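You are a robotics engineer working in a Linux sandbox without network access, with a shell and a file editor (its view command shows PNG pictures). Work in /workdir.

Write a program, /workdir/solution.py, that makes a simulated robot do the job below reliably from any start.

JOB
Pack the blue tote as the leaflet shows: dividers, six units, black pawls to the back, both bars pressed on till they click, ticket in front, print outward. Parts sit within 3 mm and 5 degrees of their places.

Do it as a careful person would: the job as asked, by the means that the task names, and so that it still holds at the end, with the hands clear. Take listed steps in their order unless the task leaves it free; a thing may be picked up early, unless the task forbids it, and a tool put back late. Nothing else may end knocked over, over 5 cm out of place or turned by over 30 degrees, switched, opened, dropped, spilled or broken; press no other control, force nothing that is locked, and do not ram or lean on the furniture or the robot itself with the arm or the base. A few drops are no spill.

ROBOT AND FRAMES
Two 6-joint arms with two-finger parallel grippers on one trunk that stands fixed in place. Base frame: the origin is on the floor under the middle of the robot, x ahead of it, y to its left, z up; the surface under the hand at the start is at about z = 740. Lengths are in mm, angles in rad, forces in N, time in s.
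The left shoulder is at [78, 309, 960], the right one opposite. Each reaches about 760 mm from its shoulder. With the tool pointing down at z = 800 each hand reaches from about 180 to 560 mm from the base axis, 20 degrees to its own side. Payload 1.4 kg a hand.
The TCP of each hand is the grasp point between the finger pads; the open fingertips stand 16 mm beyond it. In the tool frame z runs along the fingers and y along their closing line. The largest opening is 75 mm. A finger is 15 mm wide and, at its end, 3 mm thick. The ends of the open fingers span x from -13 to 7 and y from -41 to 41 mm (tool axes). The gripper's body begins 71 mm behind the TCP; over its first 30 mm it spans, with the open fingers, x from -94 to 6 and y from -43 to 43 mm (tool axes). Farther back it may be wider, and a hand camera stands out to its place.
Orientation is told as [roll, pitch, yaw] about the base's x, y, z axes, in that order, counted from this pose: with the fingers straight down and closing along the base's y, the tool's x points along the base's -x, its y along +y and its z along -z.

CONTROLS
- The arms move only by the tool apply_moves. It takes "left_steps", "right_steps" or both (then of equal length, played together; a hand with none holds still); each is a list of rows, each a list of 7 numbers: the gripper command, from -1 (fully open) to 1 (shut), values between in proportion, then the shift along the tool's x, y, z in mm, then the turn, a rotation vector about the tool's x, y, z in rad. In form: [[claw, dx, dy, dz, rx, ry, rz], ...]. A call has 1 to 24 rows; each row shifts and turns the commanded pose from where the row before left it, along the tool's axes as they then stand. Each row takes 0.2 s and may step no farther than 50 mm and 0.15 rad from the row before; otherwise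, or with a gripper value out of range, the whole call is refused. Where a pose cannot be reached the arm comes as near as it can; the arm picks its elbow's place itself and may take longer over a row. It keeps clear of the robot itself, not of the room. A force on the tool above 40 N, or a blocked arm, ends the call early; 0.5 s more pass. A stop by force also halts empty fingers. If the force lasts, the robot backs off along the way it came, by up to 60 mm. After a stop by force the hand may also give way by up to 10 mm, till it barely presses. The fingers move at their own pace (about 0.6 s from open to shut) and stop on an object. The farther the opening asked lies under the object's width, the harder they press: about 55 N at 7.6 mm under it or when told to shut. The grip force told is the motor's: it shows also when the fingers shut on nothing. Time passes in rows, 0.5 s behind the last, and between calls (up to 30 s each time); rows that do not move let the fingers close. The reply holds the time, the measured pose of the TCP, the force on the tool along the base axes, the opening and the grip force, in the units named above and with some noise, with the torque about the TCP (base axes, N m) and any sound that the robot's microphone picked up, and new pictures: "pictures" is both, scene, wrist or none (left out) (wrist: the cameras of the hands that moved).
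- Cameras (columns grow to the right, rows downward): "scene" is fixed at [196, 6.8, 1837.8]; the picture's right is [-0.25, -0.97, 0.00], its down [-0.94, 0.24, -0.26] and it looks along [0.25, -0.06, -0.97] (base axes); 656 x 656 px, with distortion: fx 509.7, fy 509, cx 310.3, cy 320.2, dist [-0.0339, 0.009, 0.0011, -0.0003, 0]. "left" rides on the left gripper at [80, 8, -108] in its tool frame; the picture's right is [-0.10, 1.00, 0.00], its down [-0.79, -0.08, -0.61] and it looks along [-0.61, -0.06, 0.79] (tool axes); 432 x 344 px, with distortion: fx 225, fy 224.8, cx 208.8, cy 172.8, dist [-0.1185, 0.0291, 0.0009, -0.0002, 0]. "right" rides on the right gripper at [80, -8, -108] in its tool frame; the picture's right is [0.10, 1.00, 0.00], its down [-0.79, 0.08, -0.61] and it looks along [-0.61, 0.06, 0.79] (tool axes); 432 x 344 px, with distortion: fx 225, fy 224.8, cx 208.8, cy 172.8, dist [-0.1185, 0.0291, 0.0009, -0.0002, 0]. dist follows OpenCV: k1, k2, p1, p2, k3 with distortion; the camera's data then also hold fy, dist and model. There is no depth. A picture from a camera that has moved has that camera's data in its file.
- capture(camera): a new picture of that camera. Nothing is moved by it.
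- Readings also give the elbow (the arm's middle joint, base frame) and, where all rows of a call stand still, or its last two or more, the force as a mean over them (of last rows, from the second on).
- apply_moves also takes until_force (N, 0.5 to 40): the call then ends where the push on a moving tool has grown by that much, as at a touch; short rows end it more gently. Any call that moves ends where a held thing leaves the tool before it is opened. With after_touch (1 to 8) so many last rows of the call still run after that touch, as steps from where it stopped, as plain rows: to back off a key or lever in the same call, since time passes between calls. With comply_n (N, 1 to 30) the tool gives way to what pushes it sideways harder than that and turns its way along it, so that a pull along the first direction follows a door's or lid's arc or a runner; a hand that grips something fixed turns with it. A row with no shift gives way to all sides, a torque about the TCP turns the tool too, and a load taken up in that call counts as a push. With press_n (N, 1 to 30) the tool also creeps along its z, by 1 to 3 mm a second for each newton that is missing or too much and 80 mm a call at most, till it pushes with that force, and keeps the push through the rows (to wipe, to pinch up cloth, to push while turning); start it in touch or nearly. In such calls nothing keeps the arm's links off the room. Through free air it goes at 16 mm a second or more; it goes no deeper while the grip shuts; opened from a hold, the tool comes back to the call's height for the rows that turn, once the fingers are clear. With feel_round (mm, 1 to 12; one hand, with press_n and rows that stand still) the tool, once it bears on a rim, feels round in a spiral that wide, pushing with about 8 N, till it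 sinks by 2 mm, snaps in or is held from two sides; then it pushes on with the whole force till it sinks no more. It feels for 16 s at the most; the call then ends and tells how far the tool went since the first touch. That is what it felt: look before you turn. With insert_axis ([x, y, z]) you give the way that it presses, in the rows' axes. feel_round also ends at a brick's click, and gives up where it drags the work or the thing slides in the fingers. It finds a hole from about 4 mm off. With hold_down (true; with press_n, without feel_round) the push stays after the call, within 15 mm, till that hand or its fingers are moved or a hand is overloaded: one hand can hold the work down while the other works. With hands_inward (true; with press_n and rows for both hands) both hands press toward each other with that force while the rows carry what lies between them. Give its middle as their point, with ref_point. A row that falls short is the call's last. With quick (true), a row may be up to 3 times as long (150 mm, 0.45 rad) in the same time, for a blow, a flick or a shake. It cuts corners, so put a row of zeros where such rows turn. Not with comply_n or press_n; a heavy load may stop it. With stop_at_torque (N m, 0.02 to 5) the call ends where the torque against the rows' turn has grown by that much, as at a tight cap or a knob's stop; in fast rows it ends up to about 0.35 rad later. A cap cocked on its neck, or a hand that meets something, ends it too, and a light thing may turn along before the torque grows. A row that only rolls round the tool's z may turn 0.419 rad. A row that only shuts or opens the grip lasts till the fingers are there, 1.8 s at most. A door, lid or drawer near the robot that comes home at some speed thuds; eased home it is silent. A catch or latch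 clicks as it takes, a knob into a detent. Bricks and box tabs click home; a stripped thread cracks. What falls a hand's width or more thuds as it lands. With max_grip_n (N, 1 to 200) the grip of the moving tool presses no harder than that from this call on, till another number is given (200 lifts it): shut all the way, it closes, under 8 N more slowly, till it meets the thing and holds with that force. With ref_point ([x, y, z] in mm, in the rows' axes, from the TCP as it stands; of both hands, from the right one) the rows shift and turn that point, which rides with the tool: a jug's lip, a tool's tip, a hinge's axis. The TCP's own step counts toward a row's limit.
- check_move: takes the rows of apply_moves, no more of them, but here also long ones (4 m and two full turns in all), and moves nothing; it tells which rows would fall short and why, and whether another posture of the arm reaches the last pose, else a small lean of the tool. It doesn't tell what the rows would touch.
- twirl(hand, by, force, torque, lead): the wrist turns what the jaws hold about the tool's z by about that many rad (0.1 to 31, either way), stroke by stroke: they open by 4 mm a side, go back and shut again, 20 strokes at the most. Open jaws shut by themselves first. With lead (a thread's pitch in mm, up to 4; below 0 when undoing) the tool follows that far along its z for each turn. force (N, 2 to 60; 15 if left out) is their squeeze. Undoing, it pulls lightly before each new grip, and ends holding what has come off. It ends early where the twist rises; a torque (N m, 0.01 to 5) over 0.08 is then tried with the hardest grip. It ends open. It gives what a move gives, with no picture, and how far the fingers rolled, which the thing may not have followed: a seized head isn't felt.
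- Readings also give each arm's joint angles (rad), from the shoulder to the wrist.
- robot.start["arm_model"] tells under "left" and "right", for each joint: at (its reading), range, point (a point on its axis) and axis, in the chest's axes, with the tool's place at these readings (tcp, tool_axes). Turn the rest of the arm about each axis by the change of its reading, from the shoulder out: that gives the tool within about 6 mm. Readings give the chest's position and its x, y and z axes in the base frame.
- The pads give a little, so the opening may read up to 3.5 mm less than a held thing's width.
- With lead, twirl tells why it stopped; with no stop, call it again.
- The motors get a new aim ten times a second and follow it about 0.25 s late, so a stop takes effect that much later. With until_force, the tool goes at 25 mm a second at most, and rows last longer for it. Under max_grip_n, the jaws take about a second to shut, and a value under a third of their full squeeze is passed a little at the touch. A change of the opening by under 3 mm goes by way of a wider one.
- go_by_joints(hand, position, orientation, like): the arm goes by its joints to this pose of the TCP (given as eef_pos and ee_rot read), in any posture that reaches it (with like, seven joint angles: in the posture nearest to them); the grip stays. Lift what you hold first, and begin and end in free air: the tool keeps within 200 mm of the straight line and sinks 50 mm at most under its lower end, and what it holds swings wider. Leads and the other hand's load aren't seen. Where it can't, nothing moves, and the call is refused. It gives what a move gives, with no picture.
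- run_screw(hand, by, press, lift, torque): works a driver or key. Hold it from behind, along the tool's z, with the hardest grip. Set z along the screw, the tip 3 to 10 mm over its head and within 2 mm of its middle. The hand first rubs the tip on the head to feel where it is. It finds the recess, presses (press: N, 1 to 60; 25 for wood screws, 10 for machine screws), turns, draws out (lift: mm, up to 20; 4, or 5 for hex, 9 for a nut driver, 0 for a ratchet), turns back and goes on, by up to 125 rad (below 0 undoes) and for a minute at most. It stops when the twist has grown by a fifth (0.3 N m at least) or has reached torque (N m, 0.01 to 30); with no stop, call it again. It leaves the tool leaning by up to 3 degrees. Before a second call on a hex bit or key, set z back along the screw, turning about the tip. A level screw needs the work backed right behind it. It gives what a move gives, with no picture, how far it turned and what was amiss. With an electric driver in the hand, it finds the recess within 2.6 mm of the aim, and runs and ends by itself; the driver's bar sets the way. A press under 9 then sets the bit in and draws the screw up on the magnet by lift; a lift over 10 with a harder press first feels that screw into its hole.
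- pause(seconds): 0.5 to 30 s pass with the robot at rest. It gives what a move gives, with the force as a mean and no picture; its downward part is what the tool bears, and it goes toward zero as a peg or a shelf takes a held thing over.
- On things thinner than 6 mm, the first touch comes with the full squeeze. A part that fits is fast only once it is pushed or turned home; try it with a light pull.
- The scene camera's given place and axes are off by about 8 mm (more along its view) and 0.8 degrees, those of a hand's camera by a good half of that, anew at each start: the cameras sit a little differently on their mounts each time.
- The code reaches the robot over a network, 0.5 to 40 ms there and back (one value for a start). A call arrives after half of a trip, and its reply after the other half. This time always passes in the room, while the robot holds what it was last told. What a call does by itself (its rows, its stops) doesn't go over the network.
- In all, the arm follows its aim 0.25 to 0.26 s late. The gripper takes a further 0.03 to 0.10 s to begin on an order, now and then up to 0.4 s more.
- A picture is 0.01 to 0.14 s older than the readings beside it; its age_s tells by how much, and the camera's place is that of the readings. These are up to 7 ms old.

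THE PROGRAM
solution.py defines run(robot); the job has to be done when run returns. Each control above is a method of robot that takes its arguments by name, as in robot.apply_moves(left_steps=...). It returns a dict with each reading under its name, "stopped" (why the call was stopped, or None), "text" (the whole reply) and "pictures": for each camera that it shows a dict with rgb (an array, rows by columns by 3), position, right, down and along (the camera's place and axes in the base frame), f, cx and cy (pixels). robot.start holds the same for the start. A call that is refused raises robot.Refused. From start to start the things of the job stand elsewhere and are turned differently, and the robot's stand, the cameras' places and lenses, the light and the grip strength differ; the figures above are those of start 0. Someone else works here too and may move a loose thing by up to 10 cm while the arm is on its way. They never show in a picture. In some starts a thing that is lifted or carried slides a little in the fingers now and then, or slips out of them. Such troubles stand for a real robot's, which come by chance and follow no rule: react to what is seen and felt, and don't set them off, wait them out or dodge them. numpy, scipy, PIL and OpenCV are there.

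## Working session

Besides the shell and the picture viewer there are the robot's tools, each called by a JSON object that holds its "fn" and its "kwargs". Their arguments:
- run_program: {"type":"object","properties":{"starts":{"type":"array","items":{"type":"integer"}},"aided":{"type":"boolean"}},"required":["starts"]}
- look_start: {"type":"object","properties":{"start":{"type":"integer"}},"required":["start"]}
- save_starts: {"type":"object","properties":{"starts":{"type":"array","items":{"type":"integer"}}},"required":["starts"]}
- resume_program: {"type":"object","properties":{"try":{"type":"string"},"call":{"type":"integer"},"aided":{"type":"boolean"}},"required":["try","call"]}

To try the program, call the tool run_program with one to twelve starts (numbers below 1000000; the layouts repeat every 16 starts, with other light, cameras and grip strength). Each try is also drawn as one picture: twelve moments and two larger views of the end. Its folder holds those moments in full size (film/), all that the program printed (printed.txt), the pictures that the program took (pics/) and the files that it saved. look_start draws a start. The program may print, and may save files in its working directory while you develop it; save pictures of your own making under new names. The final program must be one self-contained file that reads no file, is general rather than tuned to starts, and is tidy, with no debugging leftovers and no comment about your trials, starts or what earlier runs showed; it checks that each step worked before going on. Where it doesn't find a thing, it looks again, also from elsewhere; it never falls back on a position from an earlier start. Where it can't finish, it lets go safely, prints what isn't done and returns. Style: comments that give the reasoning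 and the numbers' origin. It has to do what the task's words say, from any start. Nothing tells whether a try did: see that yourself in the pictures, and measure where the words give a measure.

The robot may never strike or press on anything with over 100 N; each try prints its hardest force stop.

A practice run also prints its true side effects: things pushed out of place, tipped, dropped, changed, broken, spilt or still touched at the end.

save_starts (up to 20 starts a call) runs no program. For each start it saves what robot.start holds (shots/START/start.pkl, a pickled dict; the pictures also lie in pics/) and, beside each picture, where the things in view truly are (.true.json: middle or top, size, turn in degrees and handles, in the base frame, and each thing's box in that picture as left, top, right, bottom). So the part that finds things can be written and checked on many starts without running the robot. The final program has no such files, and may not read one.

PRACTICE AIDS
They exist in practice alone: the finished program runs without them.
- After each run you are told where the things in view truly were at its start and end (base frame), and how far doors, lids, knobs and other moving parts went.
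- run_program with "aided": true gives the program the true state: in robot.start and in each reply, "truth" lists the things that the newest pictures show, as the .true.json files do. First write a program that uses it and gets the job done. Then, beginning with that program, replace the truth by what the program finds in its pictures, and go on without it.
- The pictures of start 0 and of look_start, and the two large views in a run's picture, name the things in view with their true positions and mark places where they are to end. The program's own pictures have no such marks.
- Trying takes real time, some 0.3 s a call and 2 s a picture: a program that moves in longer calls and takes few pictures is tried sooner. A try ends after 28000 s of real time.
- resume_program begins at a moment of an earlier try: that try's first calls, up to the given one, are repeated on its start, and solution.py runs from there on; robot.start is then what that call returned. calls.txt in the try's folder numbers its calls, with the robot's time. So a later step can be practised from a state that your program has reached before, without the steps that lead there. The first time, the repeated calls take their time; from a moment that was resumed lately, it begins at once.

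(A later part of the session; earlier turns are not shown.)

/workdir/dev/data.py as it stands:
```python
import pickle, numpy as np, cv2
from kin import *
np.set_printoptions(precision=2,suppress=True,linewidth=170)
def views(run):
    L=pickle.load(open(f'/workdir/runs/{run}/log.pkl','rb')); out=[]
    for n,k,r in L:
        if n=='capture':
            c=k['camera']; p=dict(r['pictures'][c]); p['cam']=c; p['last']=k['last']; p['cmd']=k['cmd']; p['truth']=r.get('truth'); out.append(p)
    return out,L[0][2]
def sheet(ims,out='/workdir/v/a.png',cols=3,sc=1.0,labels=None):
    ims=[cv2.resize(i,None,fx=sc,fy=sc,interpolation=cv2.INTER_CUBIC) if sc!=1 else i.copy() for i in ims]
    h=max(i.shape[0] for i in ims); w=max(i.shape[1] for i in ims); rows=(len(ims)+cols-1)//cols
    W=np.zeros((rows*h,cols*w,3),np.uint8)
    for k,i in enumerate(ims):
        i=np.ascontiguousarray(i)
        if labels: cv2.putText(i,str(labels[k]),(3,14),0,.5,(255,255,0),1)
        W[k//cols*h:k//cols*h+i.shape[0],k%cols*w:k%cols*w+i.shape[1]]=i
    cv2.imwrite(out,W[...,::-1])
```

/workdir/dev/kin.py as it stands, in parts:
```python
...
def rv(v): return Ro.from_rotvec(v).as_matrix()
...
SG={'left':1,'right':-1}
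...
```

View /workdir/v/a.png

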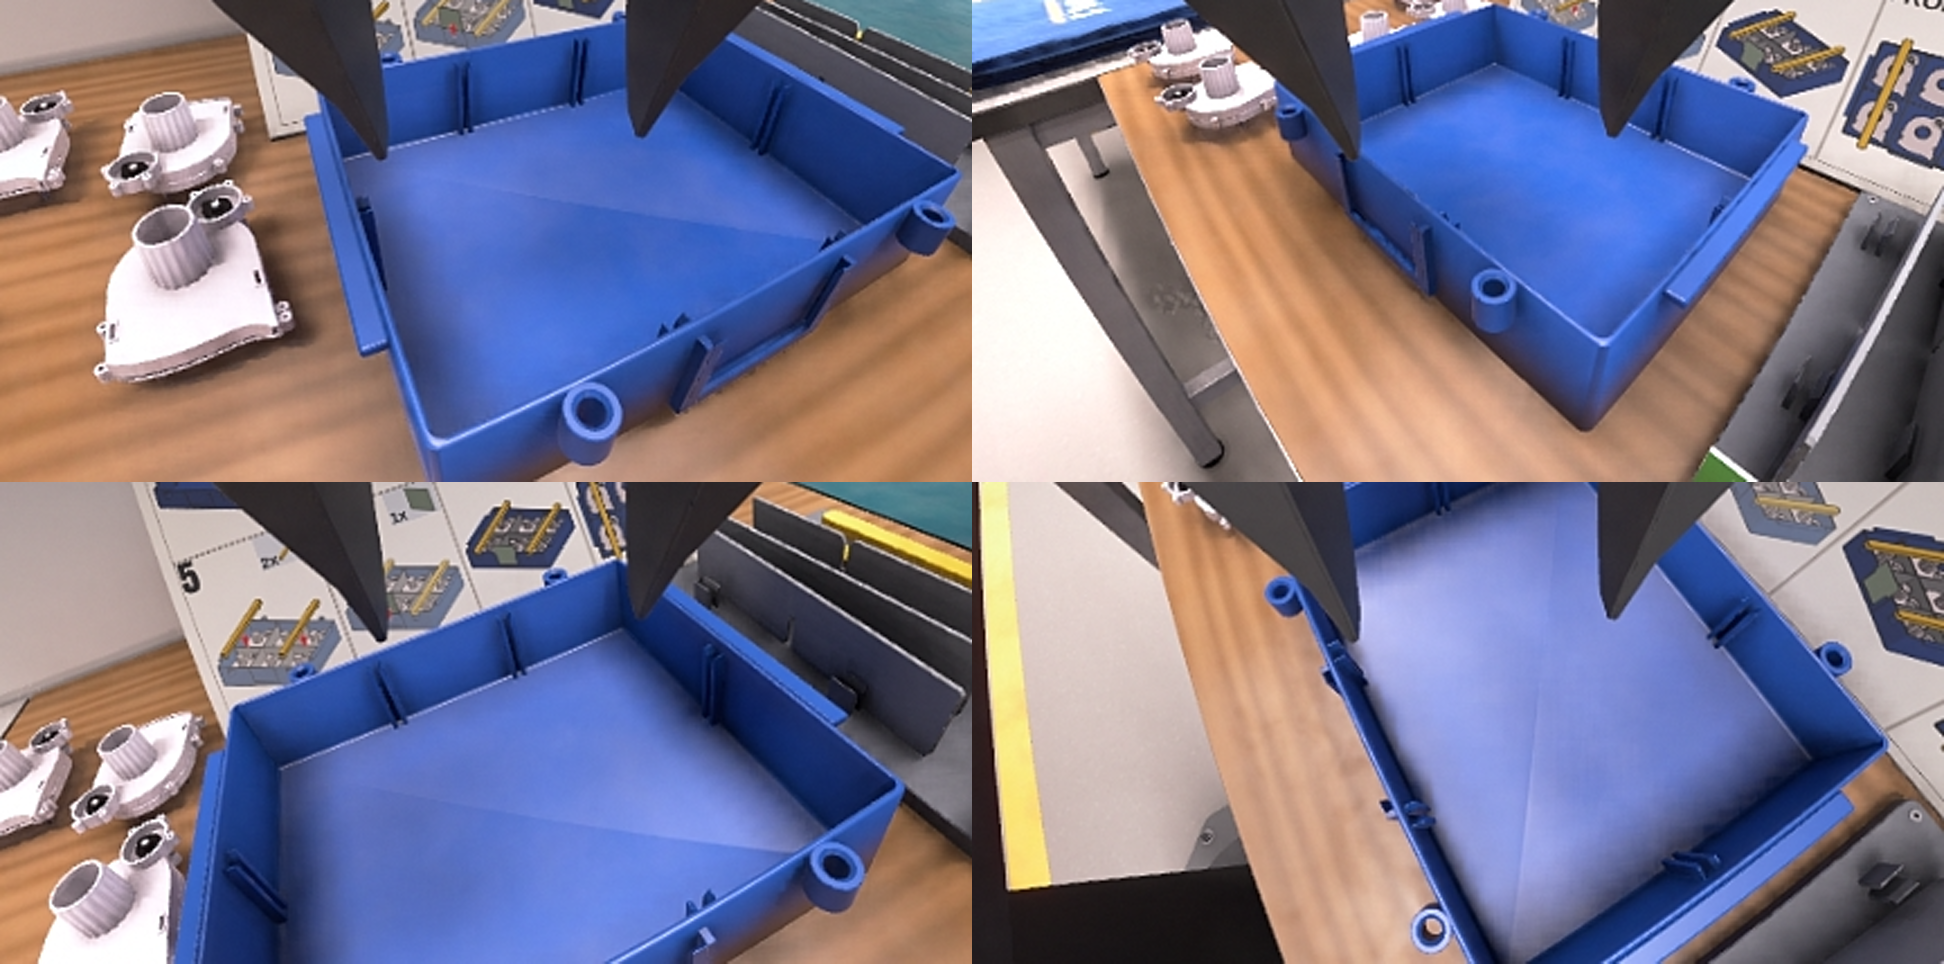

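```bash
cd /workdir/dev; cat > vis0.py <<'E'
import numpy as np, cv2
from kin import *
class Cam:
    def __init__(s,p):
        s.rgb=p['rgb']; s.f=np.array([p['f'],p.get('fy',p['f'])]); s.c=np.array([p['cx'],p['cy']]); s.k=np.array(p.get('dist',[0]*5),float)
        R=np.array([p['right'],p['down'],p['along']],float).T; U,_,Vt=np.linalg.svd(R); s.R=U@Vt; s.t=np.array(p['position'],float)
        s.R0,s.t0=s.R.copy(),s.t.copy(); s.img=s.rgb.astype(np.float32); s.mask=np.zeros(s.rgb.shape[:2],np.float32)
    def pc(s,X):
        z=np.maximum(X[...,2],1e-3); x,y=X[...,0]/z,X[...,1]/z; r=np.minimum(x*x+y*y,4); k1,k2,p1,p2,k3=s.k
        g=1+r*(k1+r*(k2+r*k3))
        return np.stack([x*g+2*p1*x*y+p2*(r+2*x*x),y*g+p1*(r+2*y*y)+2*p2*x*y],-1)*s.f+s.c
    def proj(s,P): return s.pc((P-s.t)@s.R)
    def rays(s,uv):
        uv=np.asarray(uv,float).reshape(-1,2); X=np.c_[(uv-s.c)/s.f,np.ones(len(uv))]
        for i in range(12): X[:,:2]+=(uv-s.pc(X))/s.f
        return X@s.R.T
    def hit(s,uv,z):
        d=s.rays(uv); return s.t+d*((z-s.t[2])/d[:,2])[:,None]
def samp(img,uv):
    uv=uv.astype(np.float32); sh=uv.shape[:-1]
    u=uv.reshape(sh[0],-1,2)
    o=cv2.remap(img,u[...,0],u[...,1],cv2.INTER_CUBIC,borderMode=cv2.BORDER_REPLICATE)
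    return o.reshape(sh+img.shape[2:])
def prism(poly,z0,z1):
    poly=np.array(poly,float); e=np.roll(poly,-1,0)-poly; n=np.c_[e[:,1],-e[:,0]]; n/=np.linalg.norm(n,axis=1)[:,None]
    if (n[0]@(poly.mean(0)-poly[0]))>0: n=-n
    return np.r_[np.c_[n,np.zeros(len(n)),(n*poly).sum(1)],[[0,0,1,z1],[0,0,-1,-z0]]]
def box(x0,x1,y0,y1,z0,z1):
    return prism([(x0,y0),(x1,y0),(x1,y1),(x0,y1)],z0,z1)
def cyl(x,y,r,z0,z1,n=12):
    a=np.arange(n)*2*np.pi/n; return prism(np.c_[x+r*np.cos(a),y+r*np.sin(a)],z0,z1)
def cast(solids,o,d):
    A=np.concatenate(solids); idx=np.cumsum([0]+[len(s) for s in solids])[:-1]
    den=d@A[:,:3].T; num=A[:,3]-A[:,:3]@o
    t=num/np.where(np.abs(den)<1e-9,1e-9,den)
    tin=np.maximum.reduceat(np.where(den<0,t,-1e9),idx,1); tout=np.minimum.reduceat(np.where(den>=0,t,1e9),idx,1)
    return np.where((tin<tout)&(tout>0),tin,np.inf)
def seg(a,b,n):
    a,b=np.array(a,float),np.array(b,float); u=(np.arange(n)+.5)/n
    return a+u[:,None]*(b-a),np.tile((b-a)/np.linalg.norm(b-a),(n,1))
def circ(x,y,z,r,n):
    a=np.arange(n)*2*np.pi/n
    return np.c_[x+r*np.cos(a),y+r*np.sin(a),z+0*a],np.c_[-np.sin(a),np.cos(a),0*a]
def peaks(prof,step,sig):
    from scipy.ndimage import gaussian_filter1d as gf
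    return gf(prof,sig/step,axis=1,order=1,mode='nearest')/step
E
cat > tote0.py <<'E'
from vis0 import *
from data import *
G0=dict(ax=106.5,ay=135.,H=64.,t=3.,fl=3.,sx=114.5,sy=88.,sr=8.,si=4.5,sz=64.,sz0=44.,hy=145.,hx=75.,hz=62.,hz0=58.)
def tote(g):
    ax,ay,H,t=g['ax'],g['ay'],g['H'],g['t']; E=[]; S=[box(-ax,ax,-ay,ay,0,g['fl'])]
    for s in (1,-1):
        S+=[box(s*(ax-t),s*ax,-ay,ay,0,H),box(-ax,ax,s*(ay-t),s*ay,0,H),box(-g['hx'],g['hx'],s*ay,s*g['hy'],g['hz0'],g['hz'])]
        for z,nm in ((H,'rim'),(0,'foot')):
            E+=[(nm,seg((s*ax,-ay+5,z),(s*ax,ay-5,z),40)),(nm,seg((-ax+5,s*ay,z),(ax-5,s*ay,z),32))]
        for z,nm in ((H,'irim'),(g['fl'],'floor')):
            E+=[(nm,seg((s*(ax-t),-ay+8,z),(s*(ax-t),ay-8,z),40)),(nm,seg((-ax+8,s*(ay-t),z),(ax-8,s*(ay-t),z),32))]
        for z in (g['hz'],g['hz0']): E+=[('handle',seg((-g['hx']+3,s*g['hy'],z),(g['hx']-3,s*g['hy'],z),20))]
        for u in (1,-1):
            E+=[('handle',seg((u*g['hx'],s*(ay+2),g['hz']),(u*g['hx'],s*(g['hy']-2),g['hz']),2))]
            S+=[cyl(s*g['sx'],u*g['sy'],g['sr'],g['sz0'],g['sz'])]
            E+=[('sock',circ(s*g['sx'],u*g['sy'],g['sz'],g['sr'],16)),('sock',circ(s*g['sx'],u*g['sy'],g['sz0'],g['sr'],16)),('hole',circ(s*g['sx'],u*g['sy'],g['sz'],g['si'],12))]
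    S+=[box(-ax-6,-ax,-42,42,12,56)]
    return np.concatenate([e[1][0] for e in E]),np.concatenate([e[1][1] for e in E]),np.concatenate([[e[0]]*len(e[1][0]) for e in E]),S
def fmask(V,h):
    m=np.median([v['rgb'].max(2) for v in V if v['cam']==h],0); sd=np.percentile([v['rgb'].max(2) for v in V if v['cam']==h],80,axis=0)
    m=(sd<125).astype(np.uint8); m=cv2.morphologyEx(m,cv2.MORPH_CLOSE,np.ones((7,7)))
    m[300:,100:350]=1
    return cv2.dilate(m,np.ones((7,7))).astype(np.float32)
def match(c,model,rng,fine):
    P,T,N,S=model; uv=c.proj(P); t=c.proj(P+T*.1)-uv; ln=np.linalg.norm(t,axis=1); t/=ln[:,None]+1e-9; n=np.c_[-t[:,1],t[:,0]]
    h,w=c.mask.shape
    good=(((P-c.t)@c.R)[:,2]>20)&(uv[:,0]>3)&(uv[:,0]<w-4)&(uv[:,1]>3)&(uv[:,1]<h-4)&(samp(c.mask,uv[:,None])[:,0]<.3)
    good&=cast(S,c.t,P-c.t).min(1)>1-1./np.linalg.norm(P-c.t,axis=1)
    i=np.nonzero(good)[0]; uv,t,n=uv[i],t[i],n[i]
    if len(i)<10: return None
    ins=[np.isfinite(cast(S,c.t,c.rays(uv+k*n)).min(1)) for k in (-2.5,-.7,.7,2.5)]
    pol=(ins[2]&ins[3]&~ins[0]&~ins[1])*1.-(ins[0]&ins[1]&~ins[2]&~ins[3])
    inner=ins[0]&ins[1]&ins[2]&ins[3]&np.isin(N[i],['floor','hole'])
    s=np.arange(-rng-3,rng+3.01,.5)
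    pts=uv[:,None,None]+s[None,:,None,None]*n[:,None,None]+np.array([-1.2,0,1.2])[None,None,:,None]*t[:,None,None]
    pr=samp(c.img,pts).mean(2); mk=samp(c.mask,pts[:,:,1])
    bl=(pr[...,2]-pr[...,0])/(pr[...,2]+pr[...,0]+20)
    g=peaks(bl,.5,1.)*pol[:,None]/.05
    if fine:
        g=np.where(g>.3,peaks(.3*pr[...,2]-pr[...,0],.5,.8)*pol[:,None]/4,0)
        g=np.where(inner[:,None],np.abs(peaks(pr[...,2],.5,.8))/4,g)
    g=g*(mk<.3); sc=g*np.exp(-.5*(s/rng)**2); sc[:,:6]=0; sc[:,-6:]=0
    j=sc.argmax(1); r=np.arange(len(j)); j=np.clip(j,1,len(s)-2); a,b,d=g[r,j-1],g[r,j],g[r,j+1]
    off=s[j]+.5*np.clip(.5*(a-d)/np.minimum(a-2*b+d,-1e-6),-1,1)
    k=(b>1)&(j>6)&(j<len(s)-7)
    return i[k],(uv+off[:,None]*n)[k],n[k]
def jac(c,P,n):
    X=(P-c.t)@c.R; u=c.pc(X)
    return np.stack([((c.pc(X+e*.05)-u)*n).sum(1)/.05 for e in np.eye(3)],1)@c.R.T,u
def fit(c,model,sched=(30,20,12,8,5,3,2,2)):
    P=model[0]
    for rng in sched:
        m=match(c,model,rng,rng<4)
        if m is None or len(m[0])<20: return None
        i,uv,n=m
        for it in range(4):
            g,u=jac(c,P[i],n); r=((uv-u)*n).sum(1); J=np.c_[-g,-np.cross(P[i]-c.t,g)]
            sg=max(rng*.25,.4); w=1/(1+(r/sg)**2)/sg**2
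            W=np.diag([1/8**2]*3+[1/.06**2]*3); e=np.r_[c.t-c.t0,Ro.from_matrix(c.R@c.R0.T).as_rotvec()]
            H=J.T@(J*w[:,None])+W; d=np.linalg.solve(H,J.T@(w*r)-W@e); c.t=c.t+d[:3]; c.R=rv(d[3:])@c.R
    return m,r,H
def draw(c,P,uv=None,sc=3):
    im=cv2.resize(c.rgb,None,fx=sc,fy=sc,interpolation=cv2.INTER_CUBIC)
    for p in c.proj(P):
        if abs(p).max()<2000: cv2.circle(im,tuple(int(round(x)) for x in (p+.5)*sc-.5),1,(255,0,0),-1)
    if uv is not None:
        for p in uv: cv2.circle(im,tuple(int(round(x)) for x in (p+.5)*sc-.5),1,(0,255,0),-1)
    return im
TT={'005_start1':(452,15,740),'005_start12':(452,15,740),'005_start6':(502,-35,740)}
def load():
    C=[]
    for run,T in TT.items():
        V,s=views(run); M={h:fmask(V,h) for h in SG}
        for k in list(range(1,23))+list(range(35,57)):
            v=V[k]; c=Cam(v); c.mask=M[v['cam']]; c.t=c.t-T; c.t0=c.t.copy(); c.v=v; c.run=run; c.T=np.array(T); c.kk=k; C.append(c)
    return C
if __name__=='__main__':
    C=load(); g=dict(G0); keys=list(g)
    for outer in range(5):
        model=tote(g); dP=[(tote({**g,k:g[k]+.01})[0]-model[0])/.01 for k in keys]
        A=np.eye(len(keys))*.05; b=np.zeros(len(keys)); rs=[]
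        for c in C:
            o=fit(c,model) if outer<2 else fit(c,model,(3,2,2))
            c.q=0
            if o is None: continue
            (i,uv,n),r,H=o; gr,u=jac(c,model[0][i],n); r=((uv-u)*n).sum(1); c.q=np.mean(np.abs(r)<.6); c.o=o; c.n=len(r)
            if c.q<.5: continue
            w=1/(1+(r/.4)**2)/.16; J=np.c_[-gr,-np.cross(model[0][i]-c.t,gr)]; K=np.stack([(d[i]*gr).sum(1) for d in dP],1)
            B=K.T@(J*w[:,None]); A+=K.T@(K*w[:,None])-B@np.linalg.solve(H,B.T); b+=K.T@(w*r)-B@np.linalg.solve(H,J.T@(w*r)); rs.append(r)
        for e,val in (({'hy':1},145),({'sx':1,'sr':1},122.5)):
            a=np.array([e.get(k,0) for k in keys]); A+=np.outer(a,a)*1e4; b+=a*1e4*(val-sum(g[k]*x for k,x in e.items()))
        d=np.linalg.solve(A,b); g={k:g[k]+x for k,x in zip(keys,d)}
        print(len(rs),np.median(np.abs(np.concatenate(rs))),{k:round(float(x),2) for k,x in g.items()})
    pickle.dump((C,g),open('C0.pkl','wb'))
    sheet([draw(c,model[0][c.o[0][0]],c.o[0][1],2)[::-1,::-1] for c in (C[44+3],C[44+10],C[44+31],C[44+43])],cols=2)
E
time python3 tote0.py
```

```text
123 0.41875721191077897 {'ax': 103.44, 'ay': 136.59, 'H': 62.77, 't': 6.11, 'fl': 10.73, 'sx': 112.61, 'sy': 92.24, 'sr': 9.42, 'si': 4.21, 'sz': 60.17, 'sz0': 48.67, 'hy': 145.32, 'hx': 67.54, 'hz': 66.47, 'hz0': 4.58}
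94 0.4649506399683198 {'ax': 101.8, 'ay': 138.24, 'H': 62.32, 't': 6.53, 'fl': 11.36, 'sx': 111.6, 'sy': 95.04, 'sr': 10.7, 'si': 4.18, 'sz': 58.19, 'sz0': 49.73, 'hy': 145.11, 'hx': 65.42, 'hz': 69.14, 'hz0': 7.22}
88 0.4657146189815579 {'ax': 100.99, 'ay': 138.85, 'H': 62.42, 't': 6.41, 'fl': 11.03, 'sx': 111.07, 'sy': 95.89, 'sr': 11.36, 'si': 4.18, 'sz': 57.75, 'sz0': 50.88, 'hy': 145.05, 'hx': 64.46, 'hz': 70.22, 'hz0': 8.79}
89 0.4383341351090721 {'ax': 100.44, 'ay': 138.88, 'H': 62.87, 't': 6.15, 'fl': 10.86, 'sx': 110.78, 'sy': 96.37, 'sr': 11.68, 'si': 4.19, 'sz': 57.66, 'sz0': 51.71, 'hy': 145.02, 'hx': 63.99, 'hz': 70.59, 'hz0': 3.86}
98 0.4245180566932157 {'ax': 100.11, 'ay': 139.27, 'H': 62.95, 't': 6.01, 'fl': 10.51, 'sx': 110.58, 'sy': 96.8, 'sr': 11.89, 'si': 4.18, 'sz': 57.55, 'sz0': 52.32, 'hy': 145.04, 'hx': 63.35, 'hz': 71.13, 'hz0': 6.99}
real	0m53.803s
user	0m40.285s
sys	0m14.375s
```

View /workdir/v/a.png

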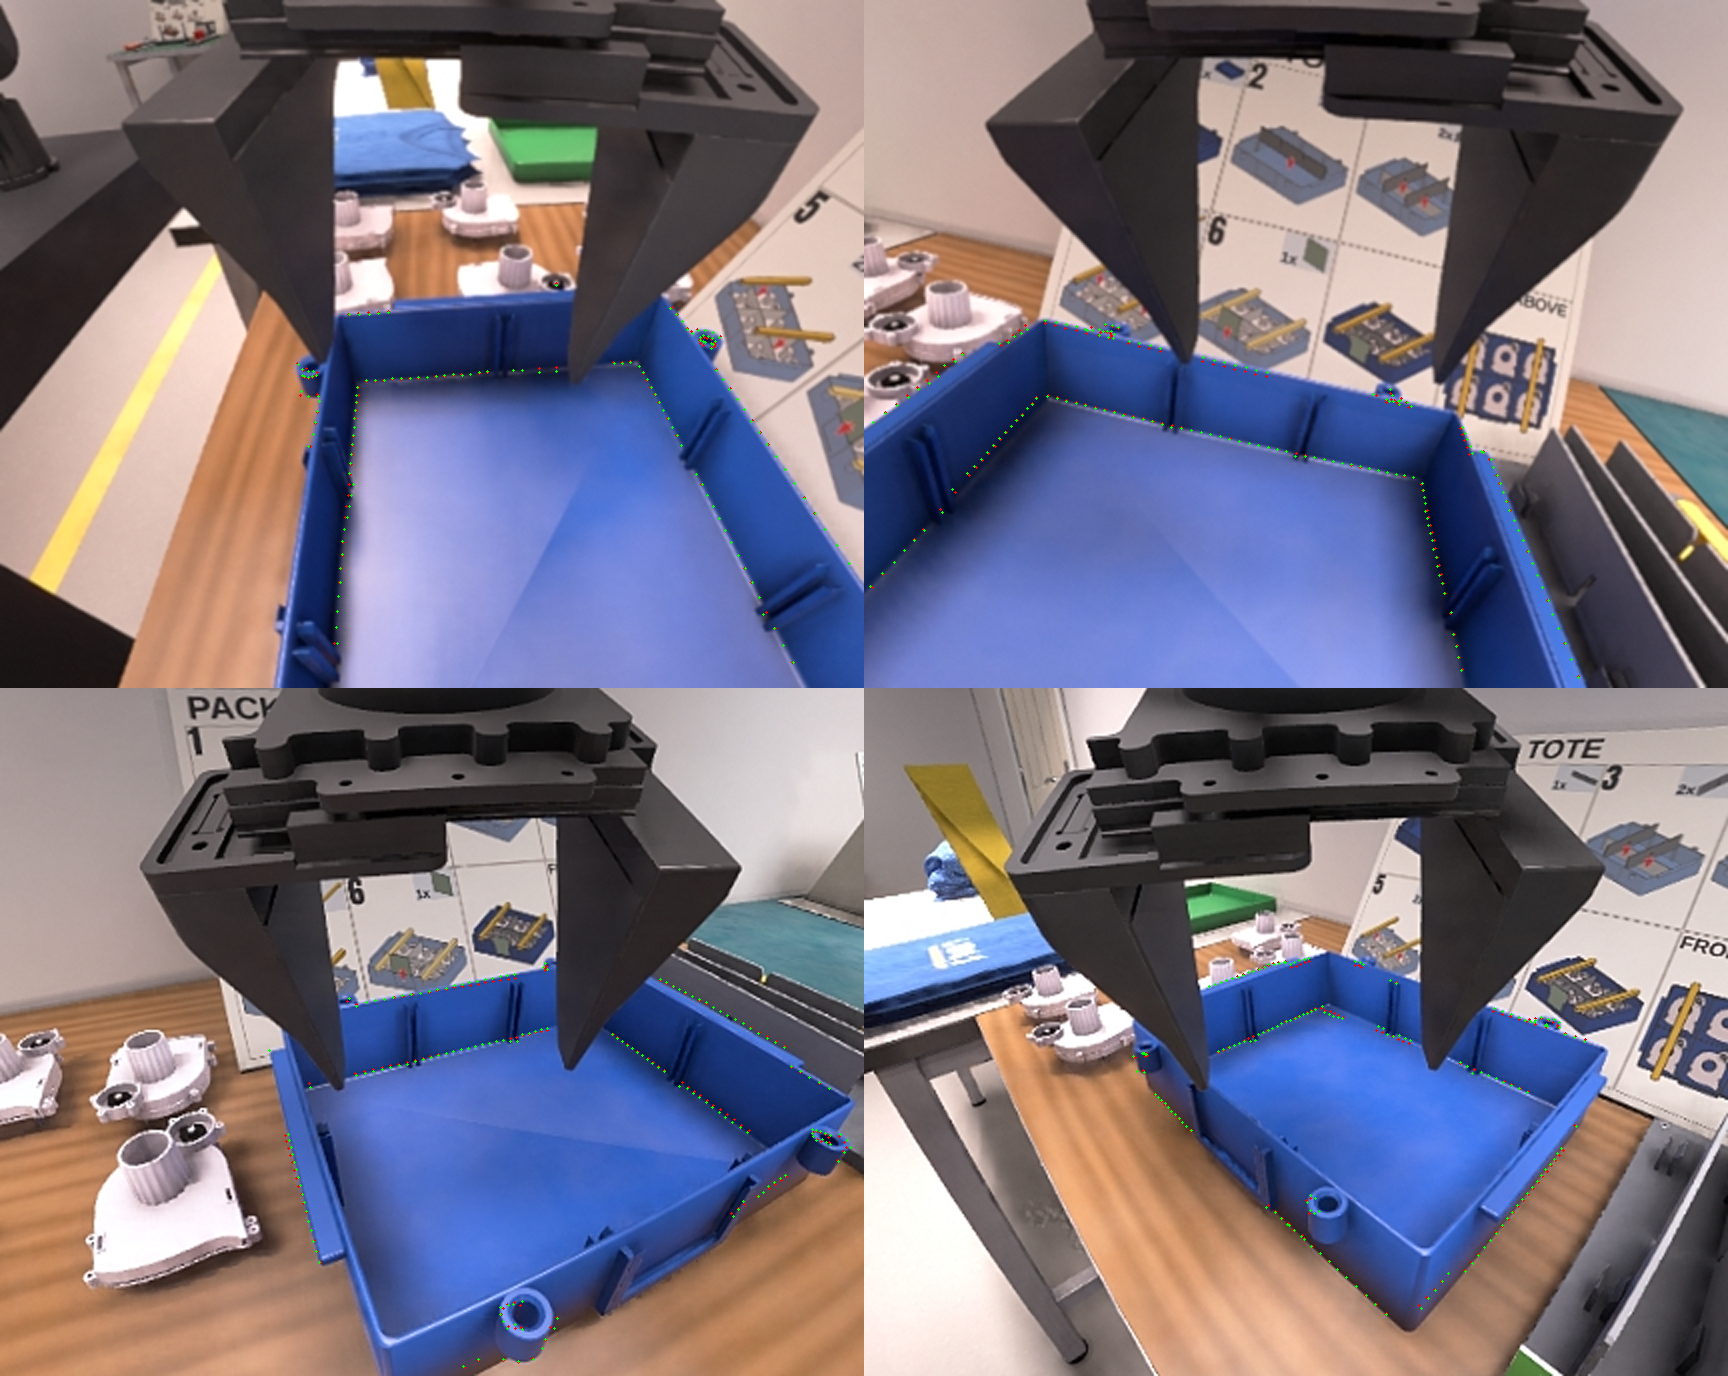

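```bash
cd /workdir/dev; cat >> data.py <<'E'
from vis0 import Cam, samp
def rect(c,o,ex,ey,w,h,sc):
    """view of the plane through o; ex = picture right, ey = picture up"""
    u,v=np.meshgrid(np.arange(-w/2,w/2,1/sc),-np.arange(-h/2,h/2,1/sc))
    P=np.array(o,float)+u[...,None]*np.array(ex,float)+v[...,None]*np.array(ey,float)
    uv=c.proj(P).astype(np.float32)
    return cv2.remap(c.img,uv[...,0],uv[...,1],cv2.INTER_CUBIC)
def grid(im,w,h,sc,st=10,lab=2,off=(0,0),sg=(1,1),al=.25):
    im=np.clip(im,0,255).astype(np.uint8).copy(); ov=im.copy(); tx=[]
    for k in range(-200,200):
        x=int(round((sg[0]*(k*st-off[0])+w/2)*sc)); y=int(round((h/2-sg[1]*(k*st-off[1]))*sc))
        if 0<=x<im.shape[1]:
            ov[:,x]=(255,255,0) if k%lab==0 else (255,255,255)
            if k%lab==0: tx.append((k*st,(x+1,im.shape[0]-3)))
        if 0<=y<im.shape[0]:
            ov[y]=(255,255,0) if k%lab==0 else (255,255,255)
            if k%lab==0: tx.append((k*st,(1,y-2)))
    im=cv2.addWeighted(im,1-al,ov,al,0)
    for t,p in tx: cv2.putText(im,str(t),p,0,.4,(255,255,0),1)
    return im
E
python3 -c "
from data import *
V,s=views('005_start6'); c=Cam(V[0])
a=grid(rect(c,(502,-35,804),(0,-1,0),(1,0,0),340,300,4.5),340,300,4.5)
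sheet([a],cols=1)
"
```

```text
(no output)
```

View /workdir/v/a.png

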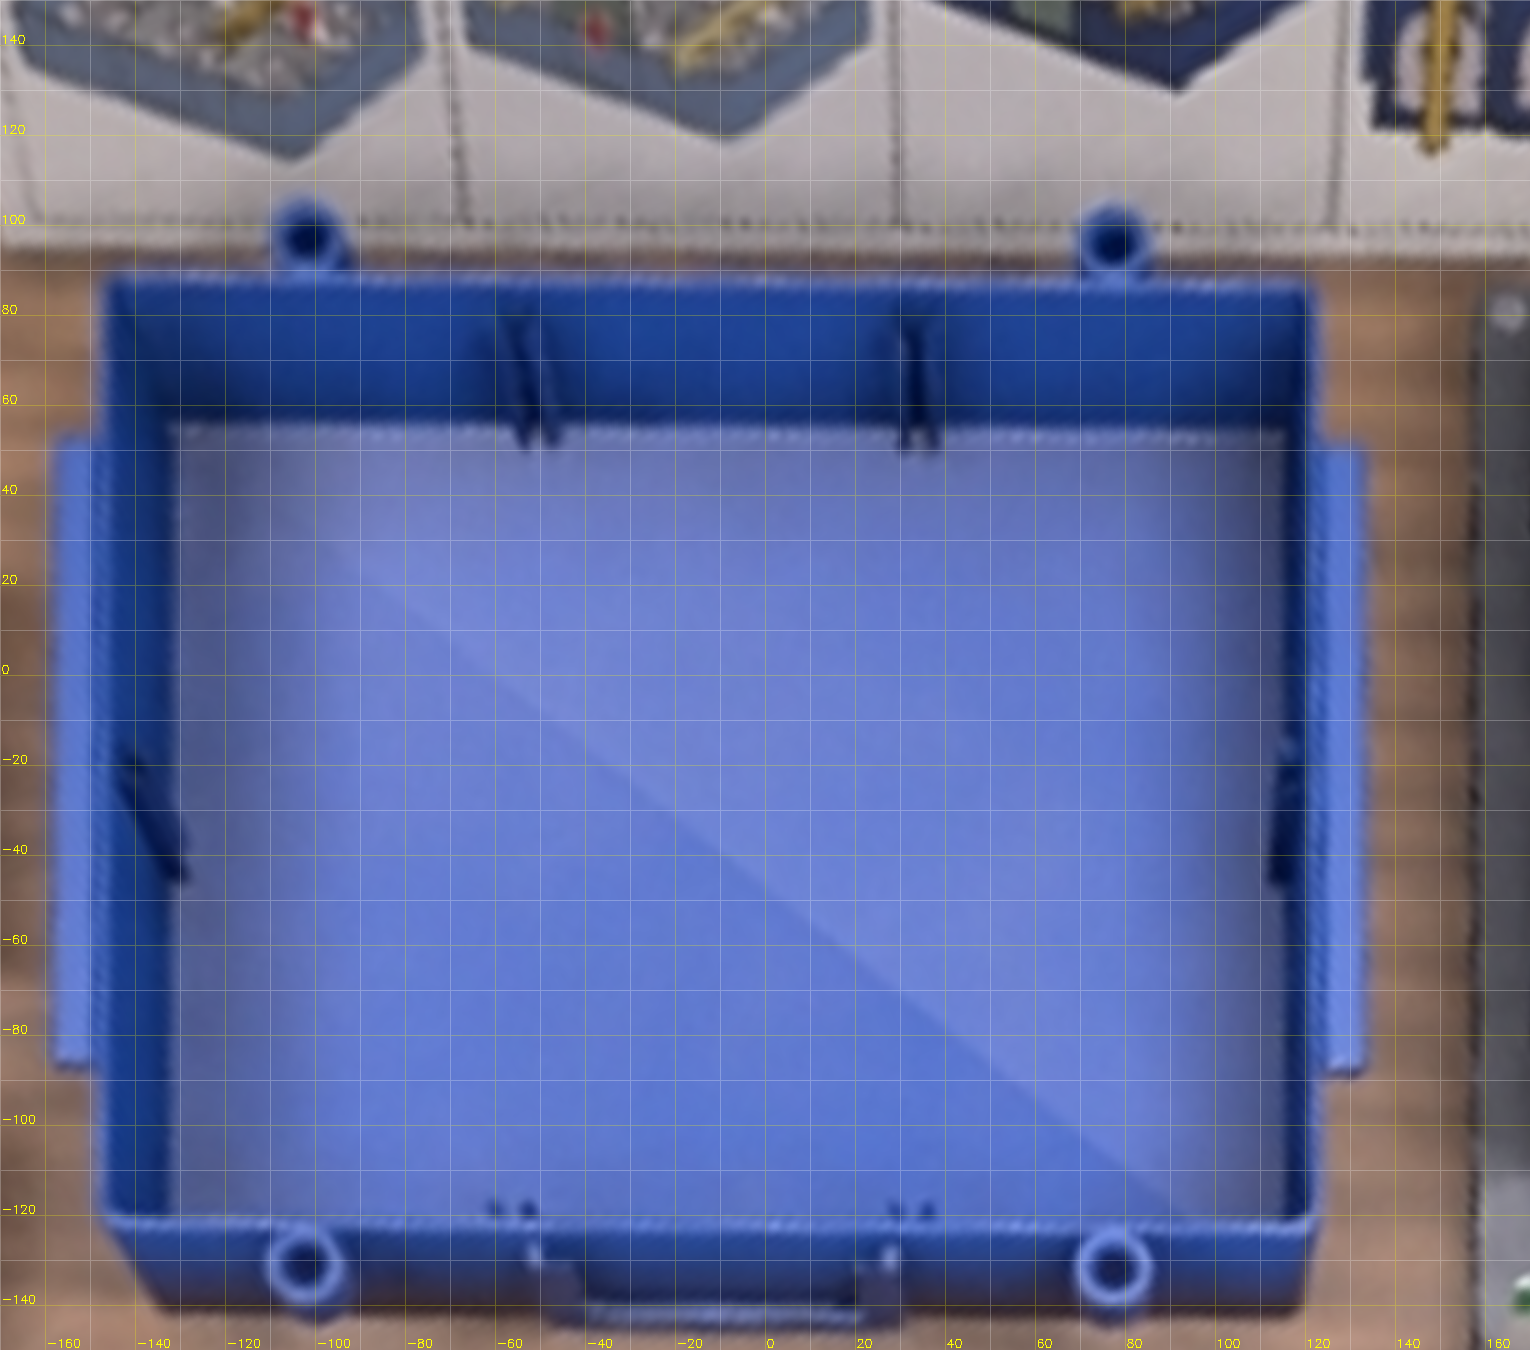

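```bash
cd /workdir/dev; cat > sfm.py <<'E'
from tote0 import *
from scipy.optimize import least_squares
from scipy.sparse import lil_matrix
import sys
def sfm(C,verbose=True):
    sift=cv2.SIFT_create(contrastThreshold=.015,nOctaveLayers=4); F=[]
    for c in C:
        g=cv2.resize(cv2.cvtColor(c.rgb,cv2.COLOR_RGB2GRAY),None,fx=2,fy=2,interpolation=cv2.INTER_CUBIC)
        m=cv2.resize((cv2.dilate(c.mask,np.ones((7,7)))<.5).astype(np.uint8),None,fx=2,fy=2,interpolation=cv2.INTER_NEAREST)
        k,d=sift.detectAndCompute(g,m); uv=(np.array([p.pt for p in k])-.25+.5)/2-.5
        d=np.sqrt(d/d.sum(1,keepdims=True)); F.append((uv,d.astype(np.float32),c.rays(uv)@c.R))
    par={}
    def find(a):
        while par.setdefault(a,a)!=a: a=par[a]
        return a
    for i in range(len(C)):
        for j in range(i):
            S=F[i][1]@F[j][1].T; b=S.argmax(1); s2=np.sort(S,1)[:,-2:]; d=np.sqrt(np.maximum(2-2*s2,0))
            a=np.nonzero((d[:,1]<.75*d[:,0])&(S.argmax(0)[b]==np.arange(len(b))))[0]; b=b[a]
            if len(a)<12: continue
            ra,rb=F[i][2][a]@C[i].R.T,F[j][2][b]@C[j].R.T; t=C[j].t-C[i].t
            n=np.cross(ra,t); e=np.abs((n*rb).sum(1))/np.linalg.norm(n,axis=1)/np.linalg.norm(rb,axis=1)
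            a,b=a[e<.15],b[e<.15]
            if len(a)<12: continue
            E,m=cv2.findEssentialMat(F[i][2][a,:2],F[j][2][b,:2],np.eye(3),cv2.RANSAC,.999,.8/225)
            if m is None or m.sum()<12: continue
            for x,y in zip(a[m[:,0]>0],b[m[:,0]>0]): par[find((i,x))]=find((j,y))
    tr={}
    for a in list(par): tr.setdefault(find(a),[]).append(a)
    obs=[];X=[]
    for t in tr.values():
        if len({a for a,b in t})<len(t) or len(t)<3: continue
        A=np.zeros((3,3));B=np.zeros(3)
        for i,k in t:
            d=C[i].R@F[i][2][k]; d/=np.linalg.norm(d); M=np.eye(3)-np.outer(d,d); A+=M;B+=M@C[i].t
        if np.linalg.eigvalsh(A)[0]<.01: continue
        x=np.linalg.solve(A,B)
        if max(np.linalg.norm(C[i].proj(x)-F[i][0][k]) for i,k in t)>40: continue
        obs+=[(i,len(X),*F[i][0][k]) for i,k in t]; X.append(x)
    obs=np.array(obs);X=np.array(X); ci=obs[:,0].astype(int);pi=obs[:,1].astype(int)
    n=len(C)
    for it,sg in enumerate([15,10,6,4,3,2,1.5,1,.7,.5,.5,.4,.4,.4]):
        r=np.zeros((len(obs),2));Jp=np.zeros((len(obs),2,3));Jc=np.zeros((len(obs),2,6))
        for i,c in enumerate(C):
            k=ci==i; P=X[pi[k]]; u=c.proj(P); r[k]=obs[k,2:]-u
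            g=np.stack([(c.proj(P+e*.01)-u)/.01 for e in np.eye(3)],2); Jp[k]=g; Jc[k]=np.concatenate([-g,-np.cross((P-c.t)[:,None],g)],2)
        w=1/(1+(r**2).sum(1)/sg**2)/sg**2
        Hp=np.tile(np.eye(3)*1e-4,(len(X),1,1)); bp=np.zeros((len(X),3)); np.add.at(Hp,pi,np.einsum('n,nia,nib->nab',w,Jp,Jp)); np.add.at(bp,pi,np.einsum('n,nia,ni->na',w,Jp,r))
        Hc=np.zeros((6*n,6*n)); bc=np.zeros(6*n); W=np.zeros((n,6,len(X),3)); W[ci,:,pi]=np.einsum('n,nia,nib->nab',w,Jc,Jp); W=W.reshape(6*n,len(X),3)
        for i,c in enumerate(C):
            k=ci==i; s=slice(6*i,6*i+6); Pw=np.diag([1/8**2]*3+[1/.06**2]*3)
            Hc[s,s]=np.einsum('n,nia,nib->ab',w[k],Jc[k],Jc[k])+Pw; bc[s]=np.einsum('n,nia,ni->a',w[k],Jc[k],r[k])-Pw@np.r_[c.t-c.t0,Ro.from_matrix(c.R@c.R0.T).as_rotvec()]
            c.nobs=(w[k]*sg**2>.3).sum()
        Hi=np.linalg.inv(Hp); WH=np.einsum('cpa,pab->cpb',W,Hi).reshape(6*n,-1); W2=W.reshape(6*n,-1)
        d=np.linalg.solve(Hc-WH@W2.T,bc-WH@bp.ravel()); X+=np.einsum('pab,pb->pa',Hi,bp-(W2.T@d).reshape(-1,3))
        for i,c in enumerate(C): c.t=c.t+d[6*i:6*i+3]; c.R=rv(d[6*i+3:6*i+6])@c.R
    print(len(X),len(obs),np.median(np.linalg.norm(r,axis=1)),[int(c.nobs) for c in C])
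    return X
if __name__=='__main__':
    out={}
    for run,T in TT.items():
        V,s=views(run); M={h:fmask(V,h) for h in SG}; C=[]
        for k,v in enumerate(V[1:],1):
            c=Cam(v); c.mask=M[v['cam']]; c.t=c.t-T; c.t0=c.t.copy(); c.v=v; c.run=run; c.T=np.array(T); c.kk=k; C.append(c)
        sfm(C); X=sfm(C); out[run]=(C,X)
    pickle.dump(out,open('S0.pkl','wb'))
E
time python3 sfm.py
```

```text
Still running in the background as job /tmp/bash_jobs.1000/e33117ec3956 (pid 1323).
```

```bash
cd /workdir/dev; cat /tmp/bash_jobs.1000/e33117ec3956/stdout /tmp/bash_jobs.1000/e33117ec3956/stderr; python3 -c "
from tote0 import *
S=pickle.load(open('S0.pkl','rb'))
C,X=S['005_start12']
for c in C[::3]:
    print(c.kk,c.v['cam'],c.nobs,c.t-c.t0,np.degrees(Ro.from_matrix(c.R@c.R0.T).as_rotvec()),np.degrees(Ro.from_matrix(c.R0.T@c.R).as_rotvec()))
print(np.histogram(X[:,2],np.arange(-10,12,2)))
"
```

```text
2105 11374 0.21651634251478663 [97, 109, 55, 74, 62, 181, 141, 185, 231, 187, 199, 111, 207, 166, 278, 233, 209, 268, 161, 270, 182, 146, 78, 129, 85, 46, 41, 89, 113, 204, 68, 37, 173, 67, 172, 172, 232, 147, 198, 267, 200, 219, 121, 109, 132, 133, 211, 143, 145, 127, 144, 108, 88, 64, 114, 128, 60, 40, 90, 79, 133, 63, 83, 150, 158, 63, 16, 74]
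2084 11231 0.2189633685196546 [93, 102, 53, 77, 53, 181, 141, 186, 228, 192, 191, 104, 202, 176, 270, 229, 203, 258, 161, 265, 167, 146, 77, 134, 85, 43, 34, 86, 118, 211, 65, 39, 159, 64, 170, 172, 225, 144, 197, 250, 194, 214, 126, 104, 124, 130, 208, 146, 138, 127, 141, 93, 83, 61, 112, 112, 72, 45, 88, 85, 138, 63, 90, 151, 158, 64, 19, 75]
2189 11356 0.2198952710039733 [74, 66, 30, 82, 57, 177, 154, 158, 192, 165, 201, 183, 209, 116, 260, 207, 134, 197, 130, 227, 150, 120, 33, 96, 48, 23, 46, 83, 57, 157, 31, 14, 129, 50, 171, 179, 296, 187, 242, 321, 255, 245, 212, 92, 186, 162, 247, 149, 119, 149, 157, 128, 108, 123, 136, 157, 87, 73, 63, 86, 123, 107, 77, 197, 143, 113, 36, 53]
2272 11631 0.21927650138049745 [68, 75, 38, 85, 55, 163, 157, 155, 182, 157, 202, 184, 208, 123, 281, 208, 140, 193, 143, 240, 167, 124, 35, 96, 53, 25, 49, 86, 59, 162, 36, 16, 136, 58, 180, 176, 303, 186, 250, 334, 264, 261, 211, 101, 192, 163, 259, 162, 126, 162, 162, 130, 111, 114, 135, 152, 101, 74, 54, 94, 119, 106, 80, 185, 135, 118, 38, 44]
2188 11797 0.21910097565690084 [107, 113, 88, 118, 113, 150, 263, 251, 275, 330, 310, 260, 183, 180, 127, 228, 182, 321, 364, 252, 209, 184, 196, 152, 41, 89, 89, 209, 70, 126, 241, 191, 179, 52, 117, 110, 99, 129, 168, 145, 106, 140, 117, 124, 121, 130, 114, 101, 104, 67, 151, 62, 91, 68, 105, 108, 31, 43, 44, 55, 58, 115, 109, 34, 87, 84, 47, 122]
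2175 11628 0.2212680874710269 [94, 116, 93, 116, 109, 145, 255, 237, 280, 337, 311, 243, 179, 181, 123, 221, 186, 315, 342, 249, 198, 187, 188, 143, 40, 84, 84, 199, 66, 123, 233, 196, 173, 54, 116, 107, 97, 134, 157, 145, 104, 143, 110, 118, 124, 126, 121, 96, 100, 68, 146, 66, 90, 64, 108, 109, 30, 41, 44, 48, 59, 108, 104, 33, 85, 88, 49, 116]

real	10m32.506s
user	17m6.896s
sys	1m46.797s
1 right 68 [-0.57 -2.46 -2.59] [-2.88  1.92 -0.77] [2.25 1.12 2.5 ]
4 right 85 [ 1.9  -6.52 -1.07] [-3.86  1.08 -0.45] [3.92 0.2  0.93]
7 right 157 [ 5.72 -3.6  -2.73] [-2.61  2.17 -0.34] [ 3.31 -0.37 -0.69]
10 right 157 [ 5.97 -4.88 -4.29] [-3.23  1.38 -0.49] [ 2.68 -1.69 -1.59]
13 right 208 [  9.14 -10.42  -8.77] [-2.93  0.61 -0.64] [-1.03 -2.27 -1.78]
16 right 208 [  2.87  -0.28 -12.17] [-2.81  1.28 -0.47] [-1.76 -2.38 -0.99]
19 right 143 [ 3.68 -3.86 -9.31] [-2.9   1.05 -0.38] [-1.96 -2.15 -1.09]
22 right 124 [  4.14   1.52 -11.91] [-2.52  1.8  -0.37] [-2.02 -2.37 -0.22]
25 right 53 [ 3.29 -0.07 -5.03] [-1.55  2.39 -0.67] [1.49 1.76 1.8 ]
28 right 86 [10.95 -4.89 -4.51] [-2.23  1.6  -0.74] [ 2.14 -1.07 -1.54]
31 right 36 [ 5.15  2.14 -6.15] [-1.05  1.87 -0.76] [-0.51 -2.14 -0.59]
34 right 58 [ 3.44 -4.11 -3.19] [-1.79  1.22 -0.24] [-1.25 -1.21 -1.32]
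37 left 303 [ 3.53 -1.24  4.1 ] [-1.22 -1.04 -3.2 ] [-1.73 -1.3   2.85]
40 left 334 [2.7  6.3  4.99] [-0.63 -1.42 -2.78] [-1.44 -1.43  2.46]
43 left 211 [-4.79  7.78  5.92] [-0.16 -1.93 -3.03] [-1.47 -2.36  2.28]
46 left 163 [-6.65  7.14  7.55] [-0.39 -1.52 -3.07] [-1.31 -2.46  2.02]
49 left 126 [-7.6   4.48  5.69] [ 0.13 -0.44 -2.81] [-0.69 -1.87  2.04]
52 left 130 [-12.71   0.49  10.9 ] [-0.51 -0.98 -3.01] [ 0.21 -2.44  2.07]
55 left 135 [-9.69 -4.01 10.16] [-0.55  1.18 -1.86] [ 0.89 -1.12  1.76]
58 left 74 [-1.49  0.94  4.46] [-1.45 -3.08 -2.77] [-2.92 -1.26  3.03]
61 left 119 [-6.37  0.7   1.47] [-1.2  -3.12 -2.61] [-2.74 -2.35  2.23]
64 left 185 [-9.35 -0.76  0.69] [-0.44 -2.97 -2.85] [-2.45 -2.78  1.84]
67 left 38 [-14.32  -1.82   9.76] [-1.1  -1.55 -2.59] [-0.49 -3.05  0.91]
(array([ 1,  1,  1,  4,  5,  7, 14, 17, 40, 35]), array([-10,  -8,  -6,  -4,  -2,   0,   2,   4,   6,   8,  10]))
```

```bash
cd /workdir/dev; export OMP_NUM_THREADS=1 OPENBLAS_NUM_THREADS=1; cat > tote1.py <<'E'
from tote0 import *
S=pickle.load(open('S0.pkl','rb'))
G0.update(sx=114,sy=90,sr=8.5,hx=70,H=62,hz=60,hz0=56,fl=4)
for run,(C,X) in S.items():
    g=dict(G0); keys=list(g); CC=[c for c in C if c.nobs>60]
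    for outer,rng in enumerate([20,15,10,8,6,4,3,3,2,2,2]):
        model=tote(g); dP=[(tote({**g,k:g[k]+.01})[0]-model[0])/.01 for k in keys]
        J=[];r=[];N=[]
        for c in CC:
            m=match(c,model,rng,rng<4)
            if m is None: continue
            i,uv,n=m; P=model[0][i]; gr,u=jac(c,P,n); r.append(((uv-u)*n).sum(1)); N.append(model[2][i])
            J.append(np.c_[gr,np.cross(P,gr),(P*gr).sum(1),np.stack([(d[i]*gr).sum(1) for d in dP],1)])
        J=np.concatenate(J);r=np.concatenate(r);N=np.concatenate(N); d=np.zeros(J.shape[1]); sg=max(.4,rng*.2)
        for it in range(5):
            w=1/(1+((r-J@d)/sg)**2)/sg**2; A=J.T@(J*w[:,None]); b=J.T@(w*r)
            A[7:,7:]+=np.eye(len(keys))*(1e6 if rng>6 else 20)
            for e,val in (({'sx':1,'sr':1,'hy':1},122.5+145),({'sz':1},64)):
                a=np.r_[np.zeros(7),[e.get(k,0) for k in keys]]; A+=np.outer(a,a)*1e6; b+=a*1e6*(val-sum(g[k]*x for k,x in e.items()))
            d=np.linalg.solve(A,b)
        g={k:g[k]+x for k,x in zip(keys,d[7:])}; R=rv(d[3:6])
        for c in C: c.t=R.T@(c.t-d[:3])/(1+d[6]); c.R=R.T@c.R
        X[:]=(X-d[:3])@R/(1+d[6])
    print(run,np.median(np.abs(r)),{k:round(float(x),2) for k,x in g.items()})
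    print({str(k):(int((N==k).sum()),round(float(np.median(np.abs(r[N==k]))),2)) for k in set(N)})
    k=np.abs(X[:,2])<6; k&=(X[:,0]<130)&((np.abs(X[:,1])>150)|(X[:,0]<-125))&(X[:,1]>-150); print('table',k.sum(),np.median(X[k,2]))
pickle.dump(S,open('S1.pkl','wb'))
E
time python3 tote1.py
```

```text
005_start1 0.24932596432244075 {'ax': 105.43, 'ay': 133.73, 'H': 64.12, 't': 4.61, 'fl': 7.91, 'sx': 114.06, 'sy': 89.15, 'sr': 8.25, 'si': 4.26, 'sz': 64.0, 'sz0': 47.87, 'hy': 145.19, 'hx': 70.47, 'hz': 63.3, 'hz0': 57.99}
{'floor': (3945, 0.19), 'irim': (18, 0.68), 'sock': (1311, 0.27), 'foot': (953, 0.39), 'rim': (2026, 0.28), 'hole': (1189, 0.31), 'handle': (1312, 0.33)}
table 57 2.1280425347545515
005_start12 0.24969605947902185 {'ax': 105.39, 'ay': 133.71, 'H': 64.19, 't': 4.52, 'fl': 7.97, 'sx': 113.98, 'sy': 89.11, 'sr': 8.35, 'si': 4.21, 'sz': 64.0, 'sz0': 48.02, 'hy': 145.17, 'hx': 70.58, 'hz': 63.49, 'hz0': 56.7}
{'floor': (3884, 0.18), 'irim': (12, 0.47), 'sock': (1261, 0.26), 'foot': (849, 0.35), 'rim': (2005, 0.34), 'hole': (1181, 0.31), 'handle': (1205, 0.34)}
table 76 1.2118193453461599
005_start6 0.26404361861778336 {'ax': 105.47, 'ay': 133.64, 'H': 64.16, 't': 4.52, 'fl': 8.11, 'sx': 114.19, 'sy': 89.17, 'sr': 8.21, 'si': 4.1, 'sz': 64.0, 'sz0': 48.24, 'hy': 145.1, 'hx': 70.14, 'hz': 63.97, 'hz0': 58.58}
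{'floor': (3768, 0.18), 'irim': (9, 0.67), 'sock': (1231, 0.33), 'foot': (917, 0.5), 'rim': (1993, 0.29), 'hole': (1195, 0.33), 'handle': (1373, 0.31)}
table 66 1.31990755312898
real	0m29.397s
user	0m25.183s
sys	0m4.620s
```

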